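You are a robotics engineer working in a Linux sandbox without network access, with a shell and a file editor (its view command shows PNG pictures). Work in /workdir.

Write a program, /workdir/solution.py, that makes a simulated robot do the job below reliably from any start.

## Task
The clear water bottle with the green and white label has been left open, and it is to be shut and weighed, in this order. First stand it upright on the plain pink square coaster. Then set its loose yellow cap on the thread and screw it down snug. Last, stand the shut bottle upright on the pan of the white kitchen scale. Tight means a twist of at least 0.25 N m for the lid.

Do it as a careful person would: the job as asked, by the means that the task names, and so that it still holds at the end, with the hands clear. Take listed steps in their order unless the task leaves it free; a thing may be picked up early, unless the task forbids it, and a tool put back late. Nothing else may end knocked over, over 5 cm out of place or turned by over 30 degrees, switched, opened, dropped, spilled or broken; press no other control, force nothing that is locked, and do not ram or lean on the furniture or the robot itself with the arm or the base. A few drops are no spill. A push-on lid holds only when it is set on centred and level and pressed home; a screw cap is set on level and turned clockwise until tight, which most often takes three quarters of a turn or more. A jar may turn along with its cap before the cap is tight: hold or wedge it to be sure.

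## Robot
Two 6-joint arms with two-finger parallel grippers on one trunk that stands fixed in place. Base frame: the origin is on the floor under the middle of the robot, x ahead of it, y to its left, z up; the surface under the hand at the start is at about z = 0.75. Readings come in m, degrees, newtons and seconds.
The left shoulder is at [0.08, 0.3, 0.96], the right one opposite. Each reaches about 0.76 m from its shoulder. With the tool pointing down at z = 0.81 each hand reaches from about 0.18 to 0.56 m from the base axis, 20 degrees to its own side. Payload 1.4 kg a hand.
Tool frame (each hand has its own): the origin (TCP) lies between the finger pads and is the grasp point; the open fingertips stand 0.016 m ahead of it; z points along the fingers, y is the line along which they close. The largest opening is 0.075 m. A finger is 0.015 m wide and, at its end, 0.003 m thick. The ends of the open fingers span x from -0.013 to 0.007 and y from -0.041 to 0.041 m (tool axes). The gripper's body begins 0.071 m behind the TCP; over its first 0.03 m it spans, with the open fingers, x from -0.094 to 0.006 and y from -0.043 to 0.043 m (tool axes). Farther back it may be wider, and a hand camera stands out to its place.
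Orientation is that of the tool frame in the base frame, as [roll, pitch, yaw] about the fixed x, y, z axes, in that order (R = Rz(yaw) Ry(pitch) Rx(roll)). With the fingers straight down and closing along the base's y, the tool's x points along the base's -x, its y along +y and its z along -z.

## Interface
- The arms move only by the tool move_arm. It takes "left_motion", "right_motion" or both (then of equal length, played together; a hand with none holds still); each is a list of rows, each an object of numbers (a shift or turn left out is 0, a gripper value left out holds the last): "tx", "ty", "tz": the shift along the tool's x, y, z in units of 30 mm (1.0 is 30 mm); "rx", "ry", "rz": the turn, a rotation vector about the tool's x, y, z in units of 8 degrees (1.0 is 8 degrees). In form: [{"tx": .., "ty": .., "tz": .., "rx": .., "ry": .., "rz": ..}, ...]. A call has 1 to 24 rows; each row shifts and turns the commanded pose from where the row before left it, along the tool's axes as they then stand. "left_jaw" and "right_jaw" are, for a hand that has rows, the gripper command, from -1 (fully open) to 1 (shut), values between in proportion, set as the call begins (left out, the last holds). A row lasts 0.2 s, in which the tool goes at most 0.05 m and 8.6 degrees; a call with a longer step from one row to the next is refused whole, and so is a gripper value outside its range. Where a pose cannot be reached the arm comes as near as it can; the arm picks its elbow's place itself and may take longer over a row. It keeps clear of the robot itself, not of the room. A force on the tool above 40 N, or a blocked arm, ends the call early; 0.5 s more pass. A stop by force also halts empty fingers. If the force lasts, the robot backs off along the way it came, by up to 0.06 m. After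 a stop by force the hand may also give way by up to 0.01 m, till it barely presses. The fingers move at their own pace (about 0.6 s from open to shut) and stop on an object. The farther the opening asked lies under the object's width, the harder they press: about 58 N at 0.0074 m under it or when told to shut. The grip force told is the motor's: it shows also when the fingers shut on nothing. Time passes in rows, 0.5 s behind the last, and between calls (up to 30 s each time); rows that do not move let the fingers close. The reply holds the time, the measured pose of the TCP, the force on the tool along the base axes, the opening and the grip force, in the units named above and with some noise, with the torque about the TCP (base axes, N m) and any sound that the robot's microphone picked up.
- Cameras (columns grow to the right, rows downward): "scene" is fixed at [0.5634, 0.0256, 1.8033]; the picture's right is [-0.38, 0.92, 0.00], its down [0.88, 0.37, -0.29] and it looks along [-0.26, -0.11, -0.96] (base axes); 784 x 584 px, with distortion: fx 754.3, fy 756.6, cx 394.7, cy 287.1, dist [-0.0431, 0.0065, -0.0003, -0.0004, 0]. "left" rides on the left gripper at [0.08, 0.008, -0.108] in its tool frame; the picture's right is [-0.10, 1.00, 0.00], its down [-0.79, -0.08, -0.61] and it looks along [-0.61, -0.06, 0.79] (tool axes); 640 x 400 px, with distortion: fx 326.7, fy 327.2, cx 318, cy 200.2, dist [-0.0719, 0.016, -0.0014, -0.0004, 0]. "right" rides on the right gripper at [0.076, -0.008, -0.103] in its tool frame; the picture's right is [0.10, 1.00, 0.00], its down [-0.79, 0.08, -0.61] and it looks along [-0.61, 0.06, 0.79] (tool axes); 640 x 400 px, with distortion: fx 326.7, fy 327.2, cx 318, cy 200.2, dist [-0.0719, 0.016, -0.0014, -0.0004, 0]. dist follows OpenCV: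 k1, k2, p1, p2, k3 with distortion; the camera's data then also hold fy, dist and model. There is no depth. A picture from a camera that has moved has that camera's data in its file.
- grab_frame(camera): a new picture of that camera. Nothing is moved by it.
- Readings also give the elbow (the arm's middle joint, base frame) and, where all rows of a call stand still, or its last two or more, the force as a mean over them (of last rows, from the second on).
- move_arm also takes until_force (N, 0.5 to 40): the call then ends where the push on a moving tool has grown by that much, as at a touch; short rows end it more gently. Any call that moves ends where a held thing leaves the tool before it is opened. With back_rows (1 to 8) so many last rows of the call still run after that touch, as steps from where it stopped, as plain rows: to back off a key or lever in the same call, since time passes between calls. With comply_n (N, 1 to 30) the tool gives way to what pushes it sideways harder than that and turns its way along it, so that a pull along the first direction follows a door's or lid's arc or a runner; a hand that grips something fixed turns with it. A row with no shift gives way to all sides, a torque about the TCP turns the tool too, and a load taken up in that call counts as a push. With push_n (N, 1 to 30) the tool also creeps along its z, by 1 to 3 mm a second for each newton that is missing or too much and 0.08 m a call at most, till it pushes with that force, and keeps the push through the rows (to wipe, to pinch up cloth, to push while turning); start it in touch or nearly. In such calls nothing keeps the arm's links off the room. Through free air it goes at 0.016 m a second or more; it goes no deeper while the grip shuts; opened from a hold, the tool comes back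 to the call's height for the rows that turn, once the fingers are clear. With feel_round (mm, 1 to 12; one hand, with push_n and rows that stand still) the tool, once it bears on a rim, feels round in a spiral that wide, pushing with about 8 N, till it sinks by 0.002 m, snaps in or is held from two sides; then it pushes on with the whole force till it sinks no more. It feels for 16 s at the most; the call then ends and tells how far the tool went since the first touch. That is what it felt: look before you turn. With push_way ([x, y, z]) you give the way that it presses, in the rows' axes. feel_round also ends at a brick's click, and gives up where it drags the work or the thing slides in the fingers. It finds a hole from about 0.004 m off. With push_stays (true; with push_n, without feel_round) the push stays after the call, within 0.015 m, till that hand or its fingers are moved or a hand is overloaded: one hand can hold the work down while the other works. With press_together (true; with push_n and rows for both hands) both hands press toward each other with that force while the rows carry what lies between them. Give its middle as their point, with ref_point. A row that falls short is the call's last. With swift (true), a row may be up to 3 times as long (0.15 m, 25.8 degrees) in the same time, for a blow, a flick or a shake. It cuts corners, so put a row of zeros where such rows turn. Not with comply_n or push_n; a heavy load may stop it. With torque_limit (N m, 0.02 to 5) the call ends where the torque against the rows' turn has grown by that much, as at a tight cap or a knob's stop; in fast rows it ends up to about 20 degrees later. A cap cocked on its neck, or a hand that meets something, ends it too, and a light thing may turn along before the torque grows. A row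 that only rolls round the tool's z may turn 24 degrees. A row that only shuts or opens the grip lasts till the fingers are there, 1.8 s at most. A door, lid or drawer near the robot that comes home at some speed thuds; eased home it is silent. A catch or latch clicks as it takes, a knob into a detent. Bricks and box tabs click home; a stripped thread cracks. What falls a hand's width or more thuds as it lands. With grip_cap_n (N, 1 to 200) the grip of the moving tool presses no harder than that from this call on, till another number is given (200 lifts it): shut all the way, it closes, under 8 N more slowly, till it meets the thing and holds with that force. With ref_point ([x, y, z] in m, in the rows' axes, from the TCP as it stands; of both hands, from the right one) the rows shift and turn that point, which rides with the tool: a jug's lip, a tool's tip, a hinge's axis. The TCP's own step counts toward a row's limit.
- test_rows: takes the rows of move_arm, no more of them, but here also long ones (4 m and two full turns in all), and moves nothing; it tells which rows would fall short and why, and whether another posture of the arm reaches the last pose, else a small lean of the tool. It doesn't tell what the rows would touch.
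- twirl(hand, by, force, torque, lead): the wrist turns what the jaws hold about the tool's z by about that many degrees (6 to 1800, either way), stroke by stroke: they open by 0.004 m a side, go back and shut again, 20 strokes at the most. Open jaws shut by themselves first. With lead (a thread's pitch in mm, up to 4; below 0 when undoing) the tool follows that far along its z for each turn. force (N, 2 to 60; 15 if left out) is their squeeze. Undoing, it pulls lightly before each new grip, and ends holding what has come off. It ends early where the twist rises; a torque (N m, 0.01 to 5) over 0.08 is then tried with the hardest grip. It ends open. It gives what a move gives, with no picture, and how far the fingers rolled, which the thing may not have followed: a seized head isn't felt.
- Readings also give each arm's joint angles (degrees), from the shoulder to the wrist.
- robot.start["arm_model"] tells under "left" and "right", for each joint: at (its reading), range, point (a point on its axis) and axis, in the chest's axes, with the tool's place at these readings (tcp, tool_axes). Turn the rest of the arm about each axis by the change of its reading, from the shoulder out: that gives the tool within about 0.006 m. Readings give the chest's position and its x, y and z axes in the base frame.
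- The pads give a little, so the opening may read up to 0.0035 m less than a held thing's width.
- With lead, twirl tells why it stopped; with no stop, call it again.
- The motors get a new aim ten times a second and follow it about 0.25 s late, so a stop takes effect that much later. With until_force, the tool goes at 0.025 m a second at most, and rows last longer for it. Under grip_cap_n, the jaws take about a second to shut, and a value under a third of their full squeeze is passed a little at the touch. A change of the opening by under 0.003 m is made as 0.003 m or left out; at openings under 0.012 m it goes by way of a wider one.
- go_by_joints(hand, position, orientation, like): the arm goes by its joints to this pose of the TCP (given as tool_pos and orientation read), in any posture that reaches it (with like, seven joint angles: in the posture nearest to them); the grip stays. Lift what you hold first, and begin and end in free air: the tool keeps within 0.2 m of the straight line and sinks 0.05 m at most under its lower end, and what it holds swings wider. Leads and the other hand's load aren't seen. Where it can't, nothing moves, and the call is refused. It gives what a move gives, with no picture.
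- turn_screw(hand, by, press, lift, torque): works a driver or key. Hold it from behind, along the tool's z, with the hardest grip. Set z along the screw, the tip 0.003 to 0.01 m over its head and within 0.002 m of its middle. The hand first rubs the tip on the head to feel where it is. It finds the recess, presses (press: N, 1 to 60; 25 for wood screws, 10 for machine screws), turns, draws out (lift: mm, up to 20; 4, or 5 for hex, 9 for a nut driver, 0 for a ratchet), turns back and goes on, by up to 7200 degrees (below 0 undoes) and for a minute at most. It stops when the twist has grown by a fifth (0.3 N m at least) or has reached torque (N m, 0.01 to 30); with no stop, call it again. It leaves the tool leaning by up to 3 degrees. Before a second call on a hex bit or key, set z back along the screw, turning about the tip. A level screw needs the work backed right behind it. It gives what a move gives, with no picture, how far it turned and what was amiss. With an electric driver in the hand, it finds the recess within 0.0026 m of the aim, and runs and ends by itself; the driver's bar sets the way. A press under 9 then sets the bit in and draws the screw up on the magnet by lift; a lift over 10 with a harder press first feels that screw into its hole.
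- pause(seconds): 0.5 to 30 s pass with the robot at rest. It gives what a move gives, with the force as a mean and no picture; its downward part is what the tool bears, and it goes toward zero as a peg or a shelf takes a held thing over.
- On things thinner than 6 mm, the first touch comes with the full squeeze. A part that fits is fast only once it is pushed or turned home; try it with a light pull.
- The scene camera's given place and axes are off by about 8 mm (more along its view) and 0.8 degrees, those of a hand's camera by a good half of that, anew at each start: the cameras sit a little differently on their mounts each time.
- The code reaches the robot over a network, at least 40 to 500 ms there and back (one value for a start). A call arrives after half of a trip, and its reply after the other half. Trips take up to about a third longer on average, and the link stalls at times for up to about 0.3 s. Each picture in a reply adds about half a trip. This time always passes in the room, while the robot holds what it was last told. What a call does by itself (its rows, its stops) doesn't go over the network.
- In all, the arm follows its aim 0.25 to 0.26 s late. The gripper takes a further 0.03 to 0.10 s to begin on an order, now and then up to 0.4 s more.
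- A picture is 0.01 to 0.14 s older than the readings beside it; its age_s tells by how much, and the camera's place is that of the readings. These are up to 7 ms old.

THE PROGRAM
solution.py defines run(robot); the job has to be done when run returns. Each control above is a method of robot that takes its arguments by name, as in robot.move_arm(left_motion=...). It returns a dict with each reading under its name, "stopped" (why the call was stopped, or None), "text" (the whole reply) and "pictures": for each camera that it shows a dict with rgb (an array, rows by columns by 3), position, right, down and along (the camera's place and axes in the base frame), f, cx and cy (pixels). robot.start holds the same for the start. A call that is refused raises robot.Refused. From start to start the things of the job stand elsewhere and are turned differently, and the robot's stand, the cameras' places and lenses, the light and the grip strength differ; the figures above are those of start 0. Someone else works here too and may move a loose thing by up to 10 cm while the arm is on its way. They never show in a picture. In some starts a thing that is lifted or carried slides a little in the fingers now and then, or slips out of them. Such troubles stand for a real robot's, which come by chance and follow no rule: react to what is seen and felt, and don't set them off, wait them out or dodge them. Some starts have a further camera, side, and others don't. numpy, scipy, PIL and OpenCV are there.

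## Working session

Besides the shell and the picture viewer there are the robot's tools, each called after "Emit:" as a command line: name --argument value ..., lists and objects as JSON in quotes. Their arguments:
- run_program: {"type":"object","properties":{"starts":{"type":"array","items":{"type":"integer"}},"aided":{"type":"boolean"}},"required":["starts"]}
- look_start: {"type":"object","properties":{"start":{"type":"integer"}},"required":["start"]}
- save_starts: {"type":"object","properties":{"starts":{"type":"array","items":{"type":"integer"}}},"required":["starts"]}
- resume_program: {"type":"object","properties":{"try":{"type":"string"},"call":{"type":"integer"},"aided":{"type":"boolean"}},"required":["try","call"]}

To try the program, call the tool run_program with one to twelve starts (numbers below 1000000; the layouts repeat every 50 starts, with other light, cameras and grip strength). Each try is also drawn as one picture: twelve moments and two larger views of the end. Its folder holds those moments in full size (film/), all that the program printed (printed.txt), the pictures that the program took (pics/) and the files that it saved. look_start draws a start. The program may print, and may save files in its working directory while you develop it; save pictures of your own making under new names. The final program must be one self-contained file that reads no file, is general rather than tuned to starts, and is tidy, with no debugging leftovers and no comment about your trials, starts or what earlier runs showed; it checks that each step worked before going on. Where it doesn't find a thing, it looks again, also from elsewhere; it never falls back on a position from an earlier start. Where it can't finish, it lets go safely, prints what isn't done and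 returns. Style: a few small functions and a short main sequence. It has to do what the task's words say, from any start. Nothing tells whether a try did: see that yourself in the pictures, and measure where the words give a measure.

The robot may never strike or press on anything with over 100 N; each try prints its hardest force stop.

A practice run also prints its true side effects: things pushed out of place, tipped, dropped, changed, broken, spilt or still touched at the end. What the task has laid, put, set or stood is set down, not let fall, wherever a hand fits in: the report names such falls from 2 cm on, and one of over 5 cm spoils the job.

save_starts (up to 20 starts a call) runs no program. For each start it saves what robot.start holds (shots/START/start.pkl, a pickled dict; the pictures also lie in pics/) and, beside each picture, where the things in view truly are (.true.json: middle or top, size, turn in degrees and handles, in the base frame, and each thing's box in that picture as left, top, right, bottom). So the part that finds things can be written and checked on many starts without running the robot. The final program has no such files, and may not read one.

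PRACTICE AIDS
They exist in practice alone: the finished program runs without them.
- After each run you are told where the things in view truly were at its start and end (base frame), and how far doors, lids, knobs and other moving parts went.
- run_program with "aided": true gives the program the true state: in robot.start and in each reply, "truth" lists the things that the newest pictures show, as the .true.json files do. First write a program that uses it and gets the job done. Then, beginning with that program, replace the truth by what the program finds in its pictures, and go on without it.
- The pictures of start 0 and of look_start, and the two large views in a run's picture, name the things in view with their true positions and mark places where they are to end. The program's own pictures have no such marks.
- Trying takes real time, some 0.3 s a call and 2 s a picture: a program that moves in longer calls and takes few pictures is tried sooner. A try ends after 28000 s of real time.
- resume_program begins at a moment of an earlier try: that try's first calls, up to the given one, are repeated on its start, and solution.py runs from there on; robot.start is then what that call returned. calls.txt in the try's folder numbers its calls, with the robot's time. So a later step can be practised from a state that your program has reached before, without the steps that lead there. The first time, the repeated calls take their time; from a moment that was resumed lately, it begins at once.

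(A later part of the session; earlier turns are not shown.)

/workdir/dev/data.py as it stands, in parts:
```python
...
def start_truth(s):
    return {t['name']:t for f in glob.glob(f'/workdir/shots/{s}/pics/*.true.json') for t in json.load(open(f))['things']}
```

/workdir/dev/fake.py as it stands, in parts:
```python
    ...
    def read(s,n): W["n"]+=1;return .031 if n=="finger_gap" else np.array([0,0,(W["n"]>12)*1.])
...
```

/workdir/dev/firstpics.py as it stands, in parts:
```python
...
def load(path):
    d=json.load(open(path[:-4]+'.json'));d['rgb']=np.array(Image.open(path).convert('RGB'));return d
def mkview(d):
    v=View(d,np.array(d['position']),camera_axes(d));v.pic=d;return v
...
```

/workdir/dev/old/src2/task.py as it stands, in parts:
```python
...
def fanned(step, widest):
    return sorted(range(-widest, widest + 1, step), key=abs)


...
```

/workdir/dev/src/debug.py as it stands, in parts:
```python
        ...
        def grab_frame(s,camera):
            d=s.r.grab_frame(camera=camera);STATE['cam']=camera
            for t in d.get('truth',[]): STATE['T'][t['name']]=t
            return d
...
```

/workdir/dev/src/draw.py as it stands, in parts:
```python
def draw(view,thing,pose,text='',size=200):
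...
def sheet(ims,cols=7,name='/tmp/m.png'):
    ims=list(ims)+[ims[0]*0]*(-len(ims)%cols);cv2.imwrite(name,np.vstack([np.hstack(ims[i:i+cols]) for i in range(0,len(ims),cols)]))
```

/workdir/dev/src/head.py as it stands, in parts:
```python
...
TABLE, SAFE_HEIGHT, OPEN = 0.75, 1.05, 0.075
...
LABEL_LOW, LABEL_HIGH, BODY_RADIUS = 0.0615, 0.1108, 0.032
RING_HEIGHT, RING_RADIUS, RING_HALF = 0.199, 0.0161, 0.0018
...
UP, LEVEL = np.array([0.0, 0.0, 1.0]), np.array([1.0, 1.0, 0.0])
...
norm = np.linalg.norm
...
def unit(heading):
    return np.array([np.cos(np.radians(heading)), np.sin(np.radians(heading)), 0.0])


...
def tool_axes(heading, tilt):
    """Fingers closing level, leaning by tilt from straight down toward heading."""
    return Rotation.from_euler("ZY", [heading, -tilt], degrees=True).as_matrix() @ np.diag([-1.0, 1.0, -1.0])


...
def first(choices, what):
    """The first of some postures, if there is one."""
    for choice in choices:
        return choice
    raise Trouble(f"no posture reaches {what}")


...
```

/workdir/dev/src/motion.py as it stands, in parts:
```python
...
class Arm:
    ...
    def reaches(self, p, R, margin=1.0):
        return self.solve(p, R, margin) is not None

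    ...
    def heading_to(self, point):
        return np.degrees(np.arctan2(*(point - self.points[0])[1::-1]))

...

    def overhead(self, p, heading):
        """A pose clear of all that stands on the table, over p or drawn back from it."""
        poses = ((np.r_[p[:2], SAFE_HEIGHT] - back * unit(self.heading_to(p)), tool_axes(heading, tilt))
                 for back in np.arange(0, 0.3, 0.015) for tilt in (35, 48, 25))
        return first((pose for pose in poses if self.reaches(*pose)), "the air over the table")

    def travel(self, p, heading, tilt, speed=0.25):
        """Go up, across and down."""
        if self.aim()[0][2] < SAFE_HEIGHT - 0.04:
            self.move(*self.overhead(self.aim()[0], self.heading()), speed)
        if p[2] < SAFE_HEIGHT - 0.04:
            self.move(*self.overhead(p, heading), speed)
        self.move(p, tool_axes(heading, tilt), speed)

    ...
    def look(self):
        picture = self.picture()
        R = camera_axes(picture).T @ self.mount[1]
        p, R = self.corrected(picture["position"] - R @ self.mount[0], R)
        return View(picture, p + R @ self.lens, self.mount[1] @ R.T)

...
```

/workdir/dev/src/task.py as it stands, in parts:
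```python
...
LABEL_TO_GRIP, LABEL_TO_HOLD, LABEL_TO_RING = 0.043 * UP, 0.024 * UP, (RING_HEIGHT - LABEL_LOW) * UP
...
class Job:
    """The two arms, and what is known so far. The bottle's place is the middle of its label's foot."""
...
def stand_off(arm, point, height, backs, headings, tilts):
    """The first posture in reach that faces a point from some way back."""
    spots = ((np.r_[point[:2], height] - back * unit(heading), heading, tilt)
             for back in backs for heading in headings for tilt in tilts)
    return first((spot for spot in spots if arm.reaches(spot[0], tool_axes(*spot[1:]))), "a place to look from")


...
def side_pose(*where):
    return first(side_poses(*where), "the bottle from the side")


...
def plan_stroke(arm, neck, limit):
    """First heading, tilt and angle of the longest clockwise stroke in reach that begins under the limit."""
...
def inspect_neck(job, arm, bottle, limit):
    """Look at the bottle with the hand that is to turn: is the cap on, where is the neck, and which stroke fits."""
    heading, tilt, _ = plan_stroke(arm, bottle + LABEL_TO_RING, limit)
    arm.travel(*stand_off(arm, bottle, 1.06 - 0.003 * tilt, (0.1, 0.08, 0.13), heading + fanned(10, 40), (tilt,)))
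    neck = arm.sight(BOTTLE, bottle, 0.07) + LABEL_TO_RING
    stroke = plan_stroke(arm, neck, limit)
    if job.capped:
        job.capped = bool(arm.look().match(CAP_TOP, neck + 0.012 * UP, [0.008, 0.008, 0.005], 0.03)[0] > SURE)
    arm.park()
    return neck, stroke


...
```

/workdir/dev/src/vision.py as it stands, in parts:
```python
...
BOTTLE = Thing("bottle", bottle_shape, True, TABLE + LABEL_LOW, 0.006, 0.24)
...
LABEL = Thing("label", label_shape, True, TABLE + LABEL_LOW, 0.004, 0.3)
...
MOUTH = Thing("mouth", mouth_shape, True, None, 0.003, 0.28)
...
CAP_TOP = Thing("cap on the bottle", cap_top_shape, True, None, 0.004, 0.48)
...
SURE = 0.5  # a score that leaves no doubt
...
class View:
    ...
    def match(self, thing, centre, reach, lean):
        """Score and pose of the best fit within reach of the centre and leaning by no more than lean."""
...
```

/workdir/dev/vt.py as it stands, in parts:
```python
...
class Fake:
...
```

```bash
cd /workdir/dev; cat src/vision.py
```

```text
# Outlines: each shape lists groups of (colour channel, probes inside an edge, probes outside it).

def arc(radius, z, start, end, count):
    angles = np.radians(np.linspace(start, end, count))
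    return np.c_[radius * np.cos(angles), radius * np.sin(angles), z + 0 * angles]


def across(points, sine):
    """Outward directions at points of a level circle, square to a view that looks down by that sine."""
    normals = points[:, :1] * [sine, 0, -np.sqrt(1 - sine ** 2)] + points * [0, abs(sine), 0]
    return normals / norm(normals, axis=1)[:, None]


def cap_side(y, top):
    return np.linspace([0, y, -0.8 * CAP_HALF], [0, y, top * CAP_HALF], 6)


def cap_shape(width, sine, channel="yellow"):
    low = -np.sign(sine) * CAP_HALF
    near, far = arc(CAP_RADIUS, low, -80, 80, 12), arc(CAP_RADIUS - CAP_ROUND, -low, 100, 260, 12)
    flip = [1, 1, 1] if sine > 0 else [-1, 1, -1]
    edges = [(points, across(points, sine) * flip) for points in (near, far)]
    edges += [(cap_side(s * CAP_RADIUS, 0.6), np.array([0, s, 0])) for s in (-1, 1)]
    return [(channel, points - width * out, points + width * out) for points, out in edges]


def loose_cap_shape(width, sine):
    """The cap on the table, told from other yellow things by having no green next to it."""
    return cap_shape(width, sine, "plain yellow")


def shaded_cap_shape(width, sine):
    """In the hand's shadow the cap turns brown, but it still lacks blue."""
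    return cap_shape(width, sine, "amber")


def cap_top_shape(width, sine):
    """The cap without its lower edge, which merges with the ring once it is on the bottle."""
    return shaded_cap_shape(width, sine)[1:]


def cap_skirt_shape(width, sine):
    """The lower edge of the cap and the foot of its sides, which the finger before it does not hide."""
    edge, inset = arc(CAP_RADIUS, -CAP_HALF, -80, 50, 10), min(width, 0.002)
    sides = [("amber", cap_side(s * (RING_RADIUS - inset), top), cap_side(s * (RING_RADIUS + width), top))
             for s, top in ((-1, 0.3), (1, -0.2))]
    return sides + [("yellow", edge + inset * UP, edge - width * UP)]


def ring_shape(width, sine):
    """The yellow ring under the neck: the lower edge of its near side, and its two ends."""
    band = arc(RING_RADIUS, 0, -75, 75, 11)
    ends = np.vstack([arc(RING_RADIUS, 0, -105, -75, 3), arc(RING_RADIUS, 0, 75, 105, 3)])
    wide, inset = np.sign(ends) * [0, 1, 0], min(width, 0.0015)
    return [("amber", band - (RING_HALF - inset) * UP, band - (RING_HALF + width) * UP),
            ("amber", ends - inset * wide, ends + width * wide)]


def mouth_shape(width, sine):
    """The ring as it shows from above, around the open neck."""
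    band = arc(0.015, 0, 0, 345, 24)
    return [("yellow", band, band + (width + 0.0015) * across(band, sine)), ("yellow", band, 0.3 * band)]


def flanks(beyond, low, high):
    """Points along both sides of the bottle's body, or somewhat beyond them."""
    radius = BODY_RADIUS + beyond
    return np.vstack([np.linspace([0.003, y, low], [0.003, y, high], 7) for y in (radius, -radius)])


def label_shape(width, sine):
    """The green band at the foot of the label and the line at its top, which show even in the hand's shadow."""
    edge, line = arc(BODY_RADIUS, 0, -70, 70, 12), arc(BODY_RADIUS, LABEL_HIGH - LABEL_LOW, -70, 70, 12)
    beside = (max(width, 0.002) + 0.001) * UP
    return [("ink", edge + min(width, 0.003) * UP, edge - width * UP),
            ("green", flanks(-width, 0.0015, 0.004), flanks(width, 0.0015, 0.004)),
            ("ink", np.vstack([line, line]), np.vstack([line - beside, line + beside]))]


def bottle_shape(width, sine):
    """The label and the ring under the neck, about the label's foot."""
    rise = (RING_HEIGHT - LABEL_LOW) * UP
    ring = [(channel, inner + rise, outer + rise) for channel, inner, outer in ring_shape(width, sine)]
    return label_shape(width, sine) + ring


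def axis_shape(width, sine):
    """The bottle with the sides of its label as edges of any colour, which tell its lean best."""
    sides = [flanks(step * width, 0.004, 0.045) for step in (0, 0, -1.5, 1.5)]
    foot, _, *upper = bottle_shape(width, sine)
    return [foot, ("edge", np.vstack(sides[:2]), np.vstack(sides[2:])), *upper]


def box_edges(half_x, half_y, corner, width):
    along = np.linspace(-1, 1, 7)[:, None]
    edges = [(s * half_x * np.eye(3)[0] + along * [0, half_y - corner, 0], s * np.eye(3)[0]) for s in (-1, 1)]
    edges += [(s * half_y * np.eye(3)[1] + along * [half_x - corner, 0, 0], s * np.eye(3)[1]) for s in (-1, 1)]
    return [("pale", points - width * out, points + width * out) for points, out in edges]


def coaster_shape(width, sine):
    """A pale square, whose corners tell it from a round dish."""
    corners = arc(np.sqrt(2), 0, 45, 315, 4)
    return box_edges(0.045, 0.045, 0.008, width) + [("pale", (0.043 - width) * corners, (0.045 + width) * corners)]


def pink_coaster_shape(width, sine):
    """The coaster, told from white and cream cards by being pinker than the wood around it."""
    return coaster_shape(width, sine) + [("pink", arc(0.03, 0, 0, 330, 12), arc(0.075, 0, 0, 330, 12))]


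def scale_shape(width, sine):
    """The outline of the white top and the dark button at the display's end, about the middle of the pan."""
    button, pan = np.array([-0.086, -0.055, 0]), np.array([0.018, 0, 0])
    groups = box_edges(0.11, 0.085, 0.025, width)
    groups += [("dark", button + arc(0.006, 0, 0, 315, 8), button + arc(0.016, 0, 0, 315, 8))]
    return [(channel, inner - pan, outer - pan) for channel, inner, outer in groups]


def finger_shape(width, sine):
    """Inner and outer edge of each open fingertip, in the tool's axes."""
    groups = []
    for s in (-1, 1):
        inner = np.linspace([0.002, s * 0.0378, 0.016], [-0.009, s * 0.0378, 0.016], 8)
        outer = np.linspace([0.007, s * 0.0412, 0.01], [0.007, s * 0.0441, -0.007], 8)
        out = np.array([0, s * width, 0])
        groups += [("dark", inner + out, inner - out), ("dark", outer - out, outer + out)]
    return groups


Thing = namedtuple("Thing", "name shape is_round height probe least_score")
BOTTLE = Thing("bottle", bottle_shape, True, TABLE + LABEL_LOW, 0.006, 0.24)
BOTTLE_NEAR = Thing("bottle before the hand", bottle_shape, True, None, 0.006, 0.33)
AXIS = Thing("bottle's axis", axis_shape, True, None, 0.006, 0.26)
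LABEL = Thing("label", label_shape, True, TABLE + LABEL_LOW, 0.004, 0.3)
RING = Thing("neck", ring_shape, True, TABLE + RING_HEIGHT, 0.003, 0.28)
MOUTH = Thing("mouth", mouth_shape, True, None, 0.003, 0.28)
CAP = Thing("cap", loose_cap_shape, True, TABLE + CAP_HALF, 0.006, 0.35)
CAP_AFAR = Thing("cap from above", cap_shape, True, None, 0.006, 0.35)
CAP_NEAR = Thing("cap at the fingers", shaded_cap_shape, True, None, 0.006, 0.4)
CAP_TOP = Thing("cap on the bottle", cap_top_shape, True, None, 0.004, 0.48)
CAP_SKIRT = Thing("cap in the hand", cap_skirt_shape, True, None, 0.003, 0.3)
COASTER = Thing("coaster", coaster_shape, False, TABLE + 0.002, 0.01, 0.25)
SCALE = Thing("scale", scale_shape, False, TABLE + 0.018, 0.016, 0.25)
FINGERS = Thing("fingertips", finger_shape, False, 0.0, 0.004, 0.35)
SURE = 0.5  # a score that leaves no doubt


def seen_aslant(thing):
    """A slanting view tells sizes poorly, so there a low thing has to fit better, and the coaster to be pink."""
    if thing is BOTTLE:
        return thing
    return thing._replace(shape=pink_coaster_shape if thing is COASTER else thing.shape, least_score=0.55)


class View:
    """A picture as colour contrasts, in which outlines are matched."""

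    def __init__(self, picture, position, axes):
        K = np.array([[picture["f"], 0, picture["cx"]], [0, picture.get("fy", picture["f"]), picture["cy"]], [0, 0, 1]])
        rgb = cv2.undistort(np.float32(picture["rgb"]), K, np.array(picture.get("dist", [0] * 5), float))
        r, g, b = cv2.split(rgb)
        r *= np.clip(1.24 / np.median((r + 1) / (g + 1)), 1, 1.15)  # wood and wall are warm: take out a green cast
        total = r + g + b + 60
        self.channels = {"yellow": (g - b - np.maximum(0.7 * (r - g), 2.5 * (g - r))) / total / 0.11,
                         "amber": (np.minimum(g, r) - b) / (g + b + 20) / 0.2,
                         "green": (g - r) / total / 0.1,
                         "pink": (r + b - 2 * g) / total / 0.025,
                         "pale": np.minimum(np.minimum(r, g), b) / (np.maximum(np.maximum(r, g), b) + 100) / 0.15,
                         "dark": -np.log(total) / 0.6,
                         "edge": np.sqrt(norm(cv2.Sobel(np.log(rgb + 20), -1, 1, 0), axis=2)) / 0.4}
        self.channels["ink"] = self.channels["green"] + 0.5 * self.channels["dark"]
        greenery = cv2.dilate(cv2.blur(self.channels["green"], (5, 5)), np.ones((31, 31)))
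        self.channels["plain yellow"] = np.maximum(self.channels["yellow"], 0) * (greenery < 0.4)
        self.position, self.project, self.focal = position, K @ axes, picture["f"]

    def blurred(self, channel, blur):
        if (channel, blur) not in self.channels:
            self.channels[channel, blur] = cv2.GaussianBlur(self.channels[channel], (0, 0), blur)
        return self.channels[channel, blur]

    def score(self, thing, poses, width):
        """How well the outline fits at each pose; round things are turned to face the camera."""
        rays = poses[:, :3] - self.position
        yaw = np.arctan2(-rays[:, 1], -rays[:, 0]) if thing.is_round else poses[:, 3]
        up = np.c_[poses[:, 4:], np.ones(len(poses))]
        up /= norm(up, axis=1)[:, None]
        side = np.cross(up, np.c_[np.cos(yaw), np.sin(yaw), 0 * yaw])
        side /= norm(side, axis=1)[:, None]
        frames = np.float32(self.project @ np.stack([np.cross(side, up), side, up, rays], axis=2))
        middle = rays.mean(axis=0)
        blur = round(max(0.8, 0.45 * width * self.focal / norm(middle)) * 3) / 3
        marks = []
        for channel, inner, outer in thing.shape(width, -middle[2] / norm(middle)):
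            points = np.float32(np.c_[np.vstack([inner, outer]), np.ones(2 * len(inner))])
            u, v, depth = (frames.reshape(-1, 4) @ points.T).reshape(len(poses), 3, -1).transpose(1, 0, 2)
            depth = np.maximum(depth, 1e-3)
            values = cv2.remap(self.blurred(channel, blur), u / depth, v / depth, cv2.INTER_LINEAR, borderValue=np.nan)
            contrast = np.nan_to_num(np.subtract(*np.hsplit(values, 2)))
            marks.append((contrast / (0.6 + np.abs(contrast))).mean(axis=1))
        return 0.6 * np.mean(marks, axis=0) + 0.4 * np.min(marks, axis=0)

    def refine(self, thing, pose, spread, bounds, probe):
        """Cross-entropy search around a pose, with ever finer probes."""
        finest = 2 * norm(pose[:3] - self.position) / self.focal
        poses = pose + spread * RANDOM.normal(size=(400, 6))
        for width in np.r_[np.geomspace(max(0.8 * probe, finest), finest, 10), [finest] * 10]:
            poses = np.clip(poses, *bounds)
            best = poses[np.argsort(-self.score(thing, poses, width))[:50]]
            pose = best.mean(axis=0)
            poses = pose + RANDOM.normal(size=(400, 50)) @ (best - pose) / 5.5
        return self.score(thing, pose[None], finest)[0], pose

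    def search(self, thing, centre, reach, bounds, probe):
        """Refine the few most promising of many random poses."""
        poses = np.clip(centre + RANDOM.uniform(-1, 1, (60000, 6)) * reach, *bounds)
        scores = np.concatenate([self.score(thing, part, probe) for part in np.split(poses, 6)])
        spread = np.minimum(reach / [3, 3, 3, 3, 1, 1], [probe] * 3 + [0.15, 8 * probe, 8 * probe])
        for _ in range(7):
            pose = poses[scores.argmax()]
            scores[norm(poses[:, :3] - pose[:3], axis=1) < reach[0] / 8] = -1
            yield self.refine(thing, pose, spread, bounds, probe)

    def match(self, thing, centre, reach, lean):
        """Score and pose of the best fit within reach of the centre and leaning by no more than lean."""
        yaw = 0.0 if thing.is_round or thing is FINGERS else 2 * np.pi
        centre, reach = np.r_[centre, 0, 0, 0], np.r_[reach * np.ones(3), yaw, lean, lean]
        bounds = centre - reach, centre + reach
        fits = list(self.search(thing, centre, reach * [1, 1, 1, 0.5, 0.3, 0.3], bounds, thing.probe))
        pose = max(fits, key=lambda fit: fit[0])[1]
        near = np.minimum(reach, [max(0.015, 2.5 * thing.probe)] * 2 + [0.01, np.pi, 0.08, 0.08])
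        fits += self.search(thing, pose, near, bounds, thing.probe / 2.5)
        return max(fits, key=lambda fit: fit[0])

    def find(self, thing, centre, reach, lean):
        score, pose = self.match(thing, centre, reach, lean)
        if score < thing.least_score:
            raise Trouble(f"the {thing.name} is not where it was expected")
        return pose
```

```bash
cd /workdir/dev; cat vt.py | head -40; cat > reachmap.py <<'E'
import sys;sys.path.insert(0,'/workdir/dev')
from vt import *
exec(open('/workdir/dev/src/task.py').read())
job=Job(Fake(46));a=job.left
print(a.points[0], np.degrees(a.limits))
for z in (1.05,1.02,0.97):
  for dh in (0,25,45,60):
    print('z',z,'dh',dh)
    for tilt in (5,15,25,35,48,60):
        s=''
        for r in np.arange(0.10,0.62,0.01):
            p=np.r_[a.points[0][:2],z]+r*unit(-40)
            s+='#' if a.reaches(p,tool_axes(-40+dh,tilt)) else '+' if a.reaches(p,tool_axes(-40+dh,tilt),0.3) else '.'
        print(f'{tilt:3d}',s)
print('   ',''.join(str(int(round(r*100))//10) for r in np.arange(0.10,0.62,0.01)))
E
python3 reachmap.py
```

```text
from data import *
import time,sys
exec(open('/workdir/dev/src/head.py').read()+open('/workdir/dev/src/vision.py').read()+open('/workdir/dev/src/draw.py').read())
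NAMES={CAP:'lid',BOTTLE:'water bottle',LABEL:'water bottle',COASTER:'pink pulp coaster',SCALE:'kitchen scale pan'}
def true(sh,k):
    n=NAMES[k]
    return np.r_[sh['T'][n]['top' if k is SCALE else 'centre'][:2],k.height] if n in sh['T'] else None
def view(sh):
    p=sh['pic'];v=View(p,np.array(p['position']),np.array([p['right'],p['down'],p['along']]));v.pic=p;return v
THINGS={t.name:t for t in (BOTTLE_NEAR,CAP_AFAR,AXIS,MOUTH,CAP_NEAR,BOTTLE,LABEL,RING,CAP,CAP_TOP,CAP_SKIRT,COASTER,SCALE,FINGERS)}
def logs(pat):
    for f in sorted(glob.glob(f'/workdir/runs/{pat}*/log.pkl')):
        for i,e in enumerate(pickle.load(open(f,'rb'))['log']):
            e['run']=f.split('/')[3].replace('_start','s');e['i']=i;yield e
def lview(e):
    p=dict(e['pic'],rgb=cv2.imdecode(e['pic']['png'],1));v=View(p,*e['args']);v.pic=p;return v
_SH={}
def hview(sh):
    """hand view with fingertip shift; also TCP"""
    k=sh['start'],sh['cam'];ax=lambda p:np.array([p['right'],p['down'],p['along']])
    if k not in _SH:
        d=pickle.load(open(f'/workdir/shots/{k[0]}/start.pkl','rb'));p=d['pictures'][k[1]]
        R=Rotation.from_euler('xyz',d[k[1]+'_orientation'],degrees=True).as_matrix();m=(np.array(p['position'])-d[k[1]+'_tool_pos'])@R;A=ax(p)@R
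        s,pose=View(p,m,A).match(FINGERS,np.zeros(3),.018,0);_SH[k]=m,A,m-pose[:3],s
    m,A,lens,s=_SH[k];p=sh['pic'];R=ax(p).T@A;tcp=p['position']-R@m
    v=View(p,tcp+R@lens,ax(p));v.pic=p;v.tcp=tcp;return v
exec(open('/workdir/dev/src/motion.py').read())
class Fake:
    def __init__(s,n): s.start=pickle.load(open(f'/workdir/shots/{n}/start.pkl','rb'))
def arm_of(n,side):
    r=Fake(n);return Arm(r,side,dict(r.start))
[0.1 0.3 0.9] [[-148.  -88.    2.  -88.    2. -118.]
 [ 173.  118.  175.   88.  178.  118.]]
z 1.05 dh 0
  5 ....................................................
 15 ....+++######################++.....................
 25 ++####################################+.............
 35 ############################################........
 48 .##################################################.
 60 ##..################################################
z 1.05 dh 25
  5 ....................................................
 15 .....+++###################+++......................
 25 ..++#################################+..............
 35 .++########################################.........
 48 ...+#############################################...
 60 .....###############################################
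z 1.05 dh 45
  5 ....................................................
 15 ........+++++##########++++.........................
 25 .....+++#########################++.................
 35 .....++#################################............
 48 .......+#####################################.......
 60 .........#########################################..
z 1.05 dh 60
  5 ....................................................
 15 ............+++++++++++.............................
 25 .........+++++#############+++......................
 35 ..........++######################+.................
 48 ...........++###########################+...........
 60 ..............+#############################........
z 1.02 dh 0
  5 ...++++################+++..........................
 15 ++################################+.................
 25 #########################################...........
 35 ##############################################......
 48 .###################################################
 60 ++..################################################
z 1.02 dh 25
  5 ...+++++##############++++..........................
 15 +++##############################+..................
 25 +#######################################............
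 35 +############################################.......
 48 ...################################################.
 60 .....###############################################
z 1.02 dh 45
  5 .....+++++############++++..........................
 15 ..+++##########################++...................
 25 ..++#################################+..............
 35 ...+######################################..........
 48 .....+#########################################.....
 60 .......+############################################
z 1.02 dh 60
  5 ......++++++########+++++...........................
 15 ....++++####################+++.....................
 25 .....++###########################+.................
 35 ......++##############################+.............
 48 .........+#################################.........
 60 ...........+##################################......
z 0.97 dh 0
  5 ################################+...................
 15 #######################################.............
 25 ############################################........
 35 #################################################...
 48 .###################################################
 60 .....+##############################################
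z 0.97 dh 25
  5 ################################+...................
 15 ######################################+.............
 25 ###########################################.........
 35 ################################################....
 48 ..##################################################
 60 ....################################################
z 0.97 dh 45
  5 ################################+...................
 15 #####################################+..............
 25 ##########################################..........
 35 +############################################.......
 48 ...+##############################################..
 60 ......##############################################
z 0.97 dh 60
  5 ################################+...................
 15 ####################################+...............
 25 +######################################+............
 35 ..+########################################.........
 48 .....+########################################......
 60 ........+########################################...
    1111111111222222222233333333334444444444555555555566
```

```bash
cd /workdir/dev; mkdir -p old/src10; cp src/*.py old/src10/; cat > dbg46.py <<'E'
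import sys;sys.path.insert(0,'/workdir/dev')
from vt import *
exec(open('/workdir/dev/src/task.py').read())
job=Job(Fake(46));job.left.send=job.right.send=lambda *a,**k:0
import itertools,traceback
for dx,dy in itertools.product((-.02,-.01,0,.01,.02),repeat=2):
    a=job.left;a.q=a.zero;a.travel(np.array([0.26,0.5,1.04]),10,27)
    b=np.array([.297+dx,.112+dy,.8135])
    try:
        limit=side_pose(job.right,b)[0]-50
        h,t,ang=plan_stroke(a,b+LABEL_TO_RING,limit)
        so=stand_off(a,b,1.06-.003*t,(0.1,0.08,0.13),h+fanned(10,40),(t,))
        s=f'{dx} {dy} limit {limit:.0f} stroke {h:.0f} {t} {ang:.0f} to {a.heading_to(b):.0f} so {so[0].round(3)} {so[1]:.0f} dh {so[1]-a.heading_to(so[0]):.0f} r {norm((so[0]-a.points[0])[:2]):.3f}'
        a.overhead(so[0],so[1]);print(s,'ok')
    except Trouble as e: print(s,e)
E
python3 dbg46.py
```

```text
-0.02 -0.02 limit 21 stroke 1 30 60 to -44 so [0.2 0.1 1. ] 1 dh 62 r 0.241 ok
-0.02 -0.01 limit 12 stroke 3 30 60 to -42 so [0.2 0.1 1. ] 3 dh 63 r 0.234 ok
-0.02 0 limit 12 stroke 4 30 60 to -41 so [0.2 0.1 1. ] 4 dh 63 r 0.228 no posture reaches the air over the table
-0.02 0.01 limit 13 stroke 6 30 60 to -39 so [0.2 0.1 1. ] 6 dh 64 r 0.222 no posture reaches the air over the table
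-0.02 0.02 limit 13 stroke 7 30 60 to -38 so [0.2 0.1 1. ] 7 dh 64 r 0.216 no posture reaches the air over the table
-0.01 -0.02 limit 10 stroke 3 30 60 to -42 so [0.2 0.1 1. ] 3 dh 62 r 0.247 ok
-0.01 -0.01 limit 11 stroke 4 30 60 to -41 so [0.2 0.1 1. ] 4 dh 62 r 0.241 ok
-0.01 0 limit 11 stroke 5 30 60 to -40 so [0.2 0.1 1. ] 5 dh 63 r 0.235 ok
-0.01 0.01 limit 12 stroke 7 30 60 to -38 so [0.2 0.1 1. ] 7 dh 63 r 0.229 no posture reaches the air over the table
-0.01 0.02 limit 12 stroke 8 30 60 to -37 so [0.2 0.1 1. ] 8 dh 63 r 0.223 no posture reaches the air over the table
0 -0.02 limit 9 stroke 4 30 60 to -41 so [0.2 0.1 1. ] 4 dh 61 r 0.255 ok
0 -0.01 limit 9 stroke 5 30 60 to -40 so [0.2 0.1 1. ] 5 dh 62 r 0.248 ok
0 0 limit 10 stroke 7 30 60 to -38 so [0.2 0.1 1. ] 7 dh 62 r 0.242 ok
0 0.01 limit 11 stroke 8 30 60 to -37 so [0.2 0.1 1. ] 8 dh 62 r 0.237 ok
0 0.02 limit 11 stroke 10 30 60 to -35 so [0.2 0.1 1. ] 10 dh 63 r 0.231 no posture reaches the air over the table
0.01 -0.02 limit 8 stroke 5 30 60 to -40 so [0.2 0.1 1. ] 5 dh 61 r 0.262 ok
0.01 -0.01 limit 8 stroke 6 30 60 to -39 so [0.2 0.1 1. ] 6 dh 61 r 0.256 ok
0.01 0 limit 9 stroke 8 30 60 to -37 so [0.2 0.1 1. ] 8 dh 61 r 0.250 ok
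0.01 0.01 limit 10 stroke 9 30 60 to -36 so [0.2 0.1 1. ] 9 dh 62 r 0.244 ok
0.01 0.02 limit 10 stroke 6 30 60 to -34 so [0.2 0.1 1. ] 6 dh 56 r 0.231 ok
0.02 -0.02 limit 7 stroke 6 30 60 to -39 so [0.2 0.1 1. ] 6 dh 60 r 0.269 ok
0.02 -0.01 limit 7 stroke 7 30 60 to -38 so [0.2 0.1 1. ] 7 dh 61 r 0.263 ok
0.02 0 limit 8 stroke 4 30 60 to -36 so [0.2 0.1 1. ] 4 dh 55 r 0.250 ok
0.02 0.01 limit 9 stroke 5 30 60 to -35 so [0.2 0.1 1. ] 5 dh 55 r 0.245 ok
0.02 0.02 limit 9 stroke 7 30 60 to -33 so [0.2 0.1 1. ] 7 dh 56 r 0.239 ok
```

```bash
cd /workdir/dev; python3 - <<'E'
s=open('src/motion.py').read()
old=s[s.index('    def overhead(self'):s.index('    def travel(self')]
new='''    def overhead(self, p, heading):
        """A pose clear of all that stands on the table: over p or drawn back, and if need be turned less aside."""
        ahead = self.heading_to(p)
        poses = ((np.r_[p[:2], SAFE_HEIGHT] - back * unit(ahead), tool_axes(eased, tilt))
                 for eased in np.linspace(heading, ahead, 7) for back in np.arange(0, 0.3, 0.015)
                 for tilt in (35, 48, 25))
        return first((pose for pose in poses if self.reaches(*pose)), "the air over the table")

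'''
open('src/motion.py','w').write(s.replace(old,new))
E
python3 dbg46.py | grep -vc ok; nproc; time python3 fake.py 0 0.01 0.02 0.035 0.05 0.07
```

```text
0
2
jitter 0.0

jitter 0.01

jitter 0.02

jitter 0.035
47 no posture reaches the neck work>shut_bottle>inspect_neck>plan_stroke>first b[63.9  3.1] cap[53.2 14.5]
jitter 0.05
47 no posture reaches the neck work>shut_bottle>inspect_neck>plan_stroke>first b[66.   1.5] cap[58.  15.7]
jitter 0.07
47 no posture reaches the neck work>shut_bottle>inspect_neck>plan_stroke>first b[67.9  5.5] cap[57.6 11.3]
real	3m23.372s
user	5m57.656s
sys	0m0.505s
```

```bash
cd /workdir/dev; python3 - <<'E'
s=open('src/vision.py').read()
s=s.replace("SURE = 0.5  # a score that leaves no doubt\n","")
open('src/vision.py','w').write(s)
s=open('src/task.py').read()
old='''        job.capped = bool(arm.look().match(CAP_TOP, neck + 0.012 * UP, [0.008, 0.008, 0.005], 0.03)[0] > SURE)
'''
new='''        score, _ = arm.look().match(CAP_TOP, neck + 0.012 * UP, [0.008, 0.008, 0.005], 0.03)
        job.capped = bool(score > CAP_TOP.least_score)
'''
assert old in s
open('src/task.py','w').write(s.replace(old,new))
E
grep -n SURE src/*.py; cat firstpics.py; ls /workdir/runs/044_start201/pics | head -20; cat /workdir/runs/044_start201/printed.txt; head -30 /workdir/runs/044_start201/calls.txt
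```

```text
"""first scene picture after parking of each start number, and all start pictures, with the layout's truth"""
from vt import *
from PIL import Image
def load(path):
    d=json.load(open(path[:-4]+'.json'));d['rgb']=np.array(Image.open(path).convert('RGB'));return d
def mkview(d):
    v=View(d,np.array(d['position']),camera_axes(d));v.pic=d;return v
def firsts():
    out={}
    for r in sorted(glob.glob('/workdir/runs/0[2-9]*')):
        n=int(r.split('start')[1]);fs=sorted(glob.glob(r+'/pics/01[0-9]_scene.png'))
        if fs and 'resum' not in r: out[n]=fs[0]
    for r in glob.glob('/workdir/shots/*'):
        n=int(r.split('/')[-1]);out.setdefault(n,r+'/pics/000_scene.png')
    return out
000_left.json
000_left.png
000_right.json
000_right.png
000_scene.json
000_scene.png
000_side.json
000_side.png
001_left.json
001_left.png
002_right.json
002_right.png
013_scene.json
013_scene.png
014_scene.json
014_scene.png
017_right.json
017_right.png
021_right.json
021_right.png
Trouble: the bottle before the hand is not where it was expected
1 0.5 s grab_frame
2 1.8 s grab_frame
3 3.7 s move_arm
4 6.2 s move_arm
5 8.7 s move_arm
6 9.8 s go_by_joints
7 11.1 s move_arm
8 13.6 s move_arm
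9 16.2 s move_arm
10 17.4 s go_by_joints
11 17.8 s grab_frame
12 18.9 s grab_frame
13 24.4 s move_arm
14 25.1 s grab_frame
15 28.7 s move_arm
16 30.4 s move_arm
17 31.0 s grab_frame
18 33.2 s move_arm
19 34.5 s move_arm
20 35.5 s go_by_joints
21 36.8 s move_arm
22 38.8 s move_arm
23 43.9 s move_arm
24 45.0 s go_by_joints
25 45.4 s grab_frame
26 49.4 s move_arm
27 50.0 s grab_frame
28 53.6 s move_arm
29 54.7 s go_by_joints
30 60.1 s move_arm
```

```bash
cd /workdir/runs/044_start201/pics; ls *.png | head -24 | tr '\n' ' '; python3 -c "
from PIL import Image
import glob
fs=[f for f in sorted(glob.glob('0*_right.png')) if f[:3] not in('000','002')][:6]
print(fs)
W=Image.new('RGB',(1280,1200))
for i,f in enumerate(fs): W.paste(Image.open(f),(640*(i%2),400*(i//2)))
W.save('/tmp/v201.png')"; sed -n 24,60p ../calls.txt | tr '\n' ';'
```

```text
000_left.png 000_right.png 000_scene.png 000_side.png 001_left.png 002_right.png 013_scene.png 014_scene.png 017_right.png 021_right.png 031_scene.png 033_right.png 039_right.png 042_right.png 048_right.png 050_right.png 053_right.png 055_right.png 058_right.png 060_right.png 061_scene.png 064_right.png 065_scene.png 068_right.png ['017_right.png', '021_right.png', '033_right.png', '039_right.png', '042_right.png', '048_right.png']
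24 45.0 s go_by_joints;25 45.4 s grab_frame;26 49.4 s move_arm;27 50.0 s grab_frame;28 53.6 s move_arm;29 54.7 s go_by_joints;30 60.1 s move_arm;31 60.8 s grab_frame;32 63.1 s move_arm;33 64.9 s move_arm;34 65.7 s grab_frame;35 68.5 s move_arm;36 69.8 s move_arm;37 71.6 s move_arm;38 72.2 s grab_frame;39 75.4 s move_arm;40 76.1 s grab_frame;41 78.5 s move_arm;42 79.2 s grab_frame;43 81.6 s move_arm;44 82.3 s grab_frame;45 85.5 s move_arm;46 86.2 s grab_frame;47 89.1 s move_arm;48 89.7 s grab_frame;49 90.9 s grab_frame;50 97.6 s move_arm;51 98.3 s grab_frame;52 99.4 s grab_frame;53 105.2 s move_arm;54 105.8 s grab_frame;55 107.1 s grab_frame;56 108.8 s grab_frame;57 111.4 s move_arm;58 112.7 s move_arm;59 114.2 s move_arm;60 116.7 s move_arm;
```

View /tmp/v201.png

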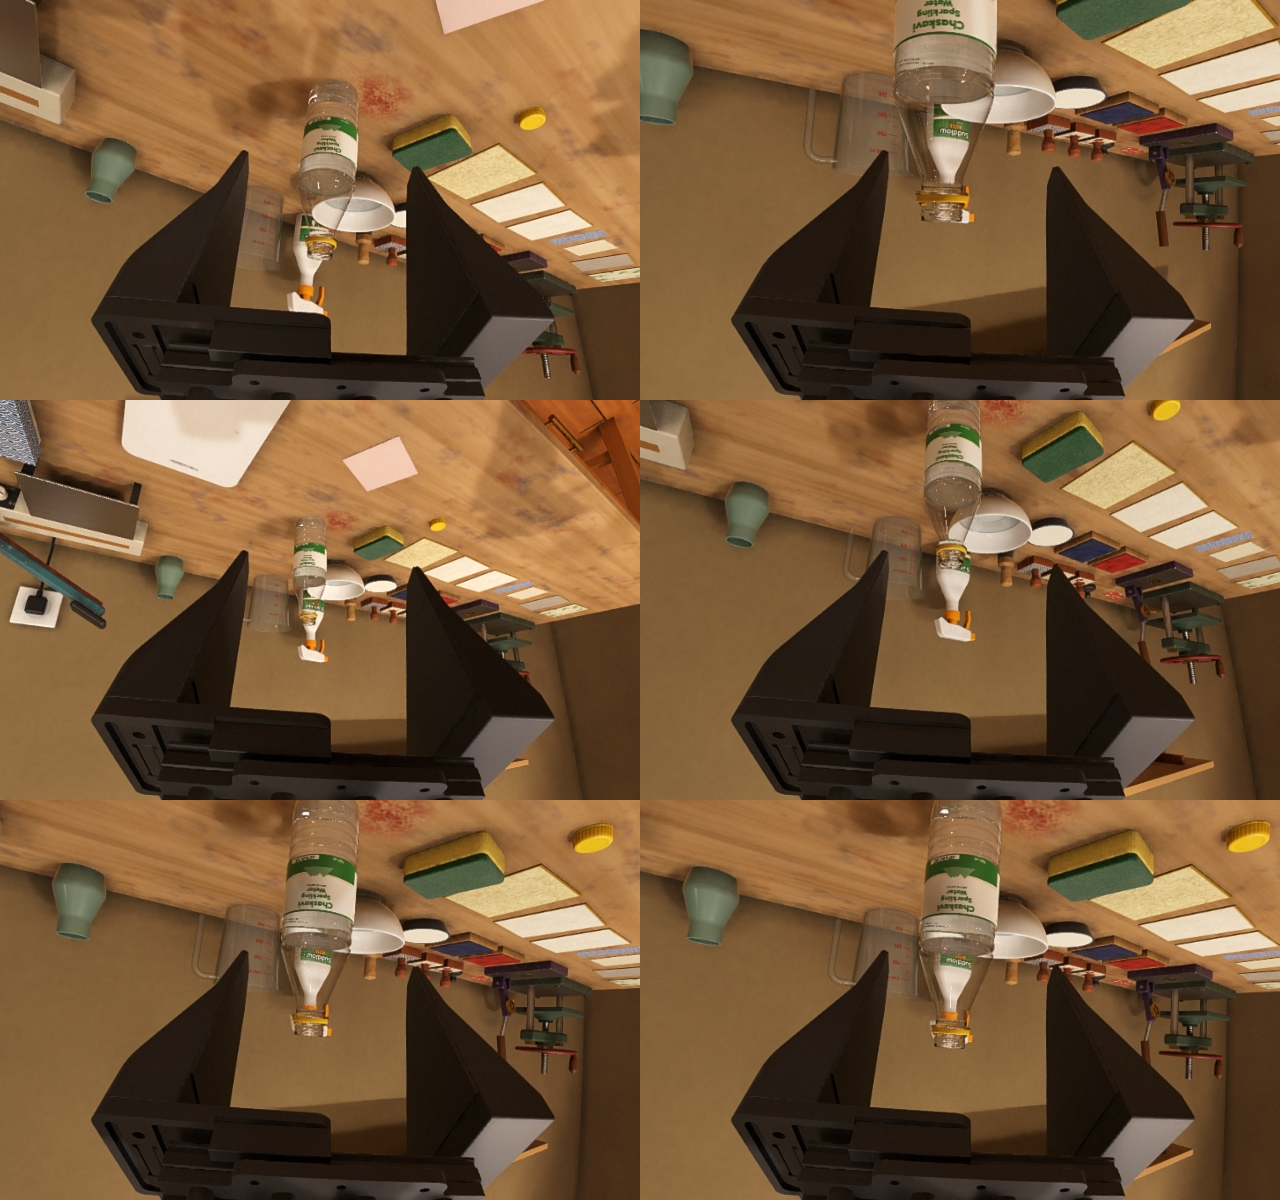

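```bash
cd /workdir/dev; cat > t201.py <<'E'
from firstpics import *
R='/workdir/runs/044_start201/pics/'
T=start_truth(1);print(T['water bottle']['centre'])
np.set_printoptions(precision=3,suppress=True)
v=mkview(load(R+'014_scene.png'))
g=np.array([.56,0,BOTTLE.height])
s,p=v.match(MOUTH,g+(RING_HEIGHT-LABEL_LOW+.002)*UP,.3*LEVEL,0);print('scene',s,p)
g=np.r_[p[:2],BOTTLE.height]
for f in ('017_right','021_right','033_right','039_right','042_right'):
    v=mkview(load(R+f+'.png'));print(f,v.position)
    for k in range(3):
        s,p=v.match(BOTTLE,g,[.12,.12,.05],.16);print('  ',round(s,3),p)
    s,p=v.match(BOTTLE,np.r_[T['water bottle']['centre'][:2],BOTTLE.height],[.03,.03,.03],.16);print('  true',round(s,3),p)
E
python3 t201.py
```

```text
[0.681, 0.06, 0.856]
scene 0.4127003 [0.681 0.051 0.951 0.    0.    0.   ]
017_right [ 0.429 -0.101  1.083]
   0.312 [ 0.779  0.149  0.856  0.     0.16  -0.017]
   0.313 [ 0.779  0.148  0.856  0.     0.16  -0.017]
   0.313 [ 0.779  0.148  0.856  0.     0.16  -0.016]
  true 0.07 [0.69  0.079 0.825 0.    0.124 0.085]
021_right [ 0.504 -0.026  0.965]
   0.232 [ 0.68   0.086  0.831  0.    -0.005 -0.071]
   0.232 [ 0.68   0.085  0.831  0.    -0.004 -0.069]
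   0.232 [ 0.716  0.117  0.832  0.     0.037 -0.134]
  true 0.232 [ 0.68   0.086  0.831  0.    -0.006 -0.071]
033_right [ 0.177 -0.222  1.111]
   0.37 [ 0.702  0.092  0.836  0.     0.059 -0.031]
   0.37 [ 0.702  0.092  0.836  0.     0.06  -0.03 ]
   0.369 [ 0.702  0.092  0.836  0.     0.06  -0.031]
  true 0.366 [ 0.7    0.09   0.837  0.     0.053 -0.029]
039_right [ 0.412 -0.085  1.091]
   0.458 [ 0.695  0.097  0.822  0.     0.066 -0.024]
   0.46 [ 0.696  0.097  0.821  0.     0.072 -0.021]
   0.44 [ 0.695  0.097  0.822  0.     0.072 -0.023]
  true 0.386 [ 0.686  0.09   0.835  0.    -0.007 -0.066]
042_right [ 0.432 -0.079  0.957]
   0.51 [ 0.682  0.085  0.833  0.    -0.003 -0.072]
   0.509 [ 0.682  0.085  0.833  0.    -0.003 -0.072]
   0.507 [ 0.682  0.085  0.833  0.    -0.005 -0.074]
  true 0.509 [ 0.682  0.085  0.833  0.    -0.004 -0.072]
```

```bash
cd /workdir/dev; cat src/draw.py; cat > t201.py <<'E'
from firstpics import *
R='/workdir/runs/044_start201/pics/'
np.set_printoptions(precision=3,suppress=True)
v=mkview(load(R+'017_right.png'))
for c,r in (([.70,.095,.83],[.025,.025,.025]),([.72,.11,.83],[.03,.03,.03]),([.68,.085,.83],[.02,.02,.02]),([.681,.051,.8115],[.12,.12,.05]),([.681,.051,.8115],[.06,.06,.04])):
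    for t in (BOTTLE,LABEL):
        s,p=v.match(t,np.array(c),r,.16);print(t.name,c,round(s,3),p)
E
python3 t201.py
```

```text
def draw(view,thing,pose,text='',size=200):
    p=view.pic;K=np.array([[p['f'],0,p['cx']],[0,p['fy'],p['cy']],[0,0,1]])
    im=cv2.undistort(p['rgb'],K,np.array(p['dist'],float))[...,::-1].copy()
    ray=pose[:3]-view.position;yaw=pose[3] if not thing.is_round else np.arctan2(-ray[1],-ray[0])
    up=upward(pose);side=np.cross(up,[np.cos(yaw),np.sin(yaw),0]);F=view.project@np.c_[np.cross(side,up),side,up,ray]
    G=thing.shape(2*norm(ray)/view.focal,-ray[2]/norm(ray))
    pr=lambda X:(lambda y:y[:,:2]/y[:,2:])(np.c_[X,np.ones(len(X))]@F.T)
    a,b=pr(np.vstack([g[1] for g in G])),pr(np.vstack([g[2] for g in G]))
    c=(b.min(0)+b.max(0))/2;z=size/(np.ptp(b,axis=0).max()*1.5+6);f=-1 if im.shape[0]==400 else 1
    M=np.array([[f*z,0,size/2-f*z*c[0]],[0,f*z,size/2-f*z*c[1]]]);o=cv2.warpAffine(im,M,(size,size))
    for P,col in((a,(255,0,0)),(b,(0,0,255))):
        for q in P@M[:,:2].T+M[:,2]:
            if np.isfinite(q).all() and np.abs(q).max()<1e4: cv2.circle(o,tuple(int(round(x*8)) for x in q),8,col,-1,cv2.LINE_AA,3)
    cv2.putText(o,text,(2,12),0,.4,(0,0,0),3);cv2.putText(o,text,(2,12),0,.4,(255,255,255),1)
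    return o
def sheet(ims,cols=7,name='/tmp/m.png'):
    ims=list(ims)+[ims[0]*0]*(-len(ims)%cols);cv2.imwrite(name,np.vstack([np.hstack(ims[i:i+cols]) for i in range(0,len(ims),cols)]))
bottle [0.7, 0.095, 0.83] 0.189 [ 0.723  0.107  0.848  0.     0.132 -0.159]
label [0.7, 0.095, 0.83] 0.31 [0.709 0.099 0.855 0.    0.133 0.079]
bottle [0.72, 0.11, 0.83] 0.194 [ 0.725  0.108  0.847  0.     0.143 -0.143]
label [0.72, 0.11, 0.83] 0.31 [0.709 0.099 0.857 0.    0.089 0.059]
bottle [0.68, 0.085, 0.83] 0.07 [0.69  0.079 0.825 0.    0.124 0.086]
label [0.68, 0.085, 0.83] 0.05 [ 0.7    0.09   0.85   0.    -0.093 -0.079]
bottle [0.681, 0.051, 0.8115] 0.313 [ 0.779  0.149  0.856  0.     0.16  -0.017]
label [0.681, 0.051, 0.8115] 0.419 [0.773 0.139 0.861 0.    0.101 0.023]
bottle [0.681, 0.051, 0.8115] 0.191 [ 0.727  0.109  0.845  0.     0.154 -0.124]
label [0.681, 0.051, 0.8115] 0.31 [0.715 0.103 0.851 0.    0.117 0.083]
```

```bash
cd /workdir/dev; cat > t201.py <<'E'
from firstpics import *
R='/workdir/runs/044_start201/pics/'
np.set_printoptions(precision=3,suppress=True)
v=mkview(load(R+'017_right.png'));ims=[]
print(v.pic['along'],v.pic.get('age_s'))
for c,r,l in (([.70,.095,.83],[.025,.025,.025],.16),([.681,.051,.8115],[.12,.12,.05],.16),([.681,.051,.8115],[.12,.12,.1],.3),([.68,.08,.87],[.03,.03,.03],.3)):
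    for t in (BOTTLE,LABEL):
        s,p=v.match(t,np.array(c),r,l);print(t.name,c,round(s,3),p);ims.append(draw(v,t,p,f'{s:.2f}',300))
sheet(ims,4)
E
python3 t201.py
```

```text
[0.8076, 0.5292, -0.2601] 0.086
bottle [0.7, 0.095, 0.83] 0.189 [ 0.723  0.107  0.848  0.     0.132 -0.159]
label [0.7, 0.095, 0.83] 0.31 [0.709 0.099 0.855 0.    0.133 0.079]
bottle [0.681, 0.051, 0.8115] 0.313 [ 0.779  0.149  0.856  0.     0.16  -0.017]
label [0.681, 0.051, 0.8115] 0.418 [0.774 0.144 0.858 0.    0.16  0.017]
bottle [0.681, 0.051, 0.8115] 0.421 [ 0.723  0.104  0.901  0.    -0.104 -0.111]
label [0.681, 0.051, 0.8115] 0.418 [ 0.762  0.131  0.87   0.     0.059 -0.006]
bottle [0.68, 0.08, 0.87] 0.274 [ 0.71   0.106  0.896  0.     0.085 -0.066]
label [0.68, 0.08, 0.87] 0.306 [0.708 0.098 0.856 0.    0.121 0.073]
```

View /tmp/m.png

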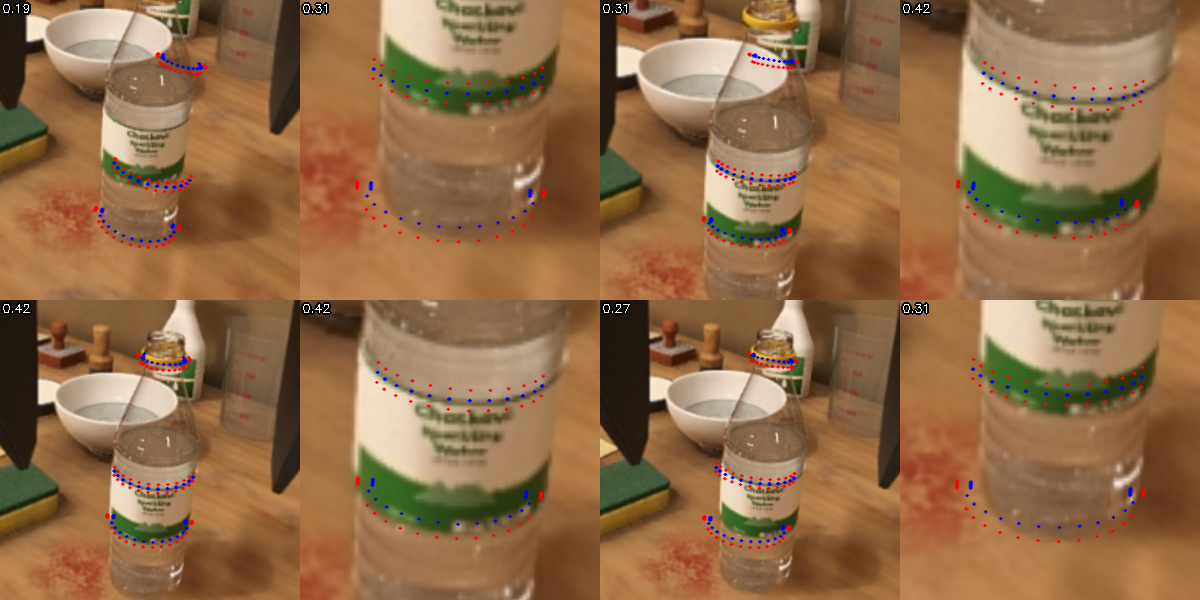

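```bash
cd /workdir/runs/044_start201/pics; for f in 017_right 021_right 033_right 039_right 042_right; do python3 -c "
import json;d=json.load(open('$f.json'));print('$f',{k:d[k] for k in d if k in('position','along','right','age_s','time_s')})"; done; cat 017_right.json; ls .. ; grep -c . ../calls.txt
```

```text
017_right {'position': [0.429, -0.1013, 1.0829], 'right': [-0.5598, 0.8268, -0.0558], 'along': [0.8076, 0.5292, -0.2601], 'age_s': 0.086}
021_right {'position': [0.5038, -0.0262, 0.9647], 'right': [-0.5441, 0.838, 0.0398], 'along': [0.839, 0.5435, 0.0255], 'age_s': 0.086}
033_right {'position': [0.1766, -0.2222, 1.1106], 'right': [-0.5195, 0.8534, 0.0432], 'along': [0.8187, 0.5116, -0.2608], 'age_s': 0.113}
039_right {'position': [0.4121, -0.0846, 1.0915], 'right': [-0.5248, 0.8501, 0.0436], 'along': [0.8266, 0.5212, -0.2119], 'age_s': 0.108}
042_right {'position': [0.4318, -0.0791, 0.9569], 'right': [-0.545, 0.8381, -0.0221], 'along': [0.8384, 0.5449, -0.0119], 'age_s': 0.108}
{"position": [0.429, -0.1013, 1.0829], "right": [-0.5598, 0.8268, -0.0558], "down": [0.1856, 0.1907, 0.964], "along": [0.8076, 0.5292, -0.2601], "f": 326.7, "cx": 318.0, "cy": 200.2, "fy": 327.2, "dist": [-0.0719, 0.016, -0.0014, -0.0004, 0], "model": "radial", "age_s": 0.086}calls.txt
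film
film.png
pics
printed.txt
solution.py
248
```

```bash
cd /workdir; cat > solution.py <<'E'
import time, numpy as np, cv2
def run(robot):
    print({k: robot.start[k] for k in ("time_s", "right_tool_pos", "right_orientation", "right_joint angles")})
    print(robot.start["text"][:1500])
    ref = None
    for i in range(8):
        time.sleep(0.25)
        r = robot.grab_frame(camera="right"); p = r["pictures"]["right"]
        g = np.float32(cv2.cvtColor(p["rgb"], cv2.COLOR_RGB2GRAY))[:150]
        ref = g if ref is None else ref
        print(i, r.get("time_s"), p["position"], p["along"], p.get("age_s"), np.round(cv2.phaseCorrelate(ref, g)[0], 1))
    r = robot.pause(seconds=0.5)
    print({k: r[k] for k in ("time_s", "right_tool_pos", "right_orientation", "right_joint angles", "right_wrist_force", "right_torque")})
E
```

```text
(no output)
```

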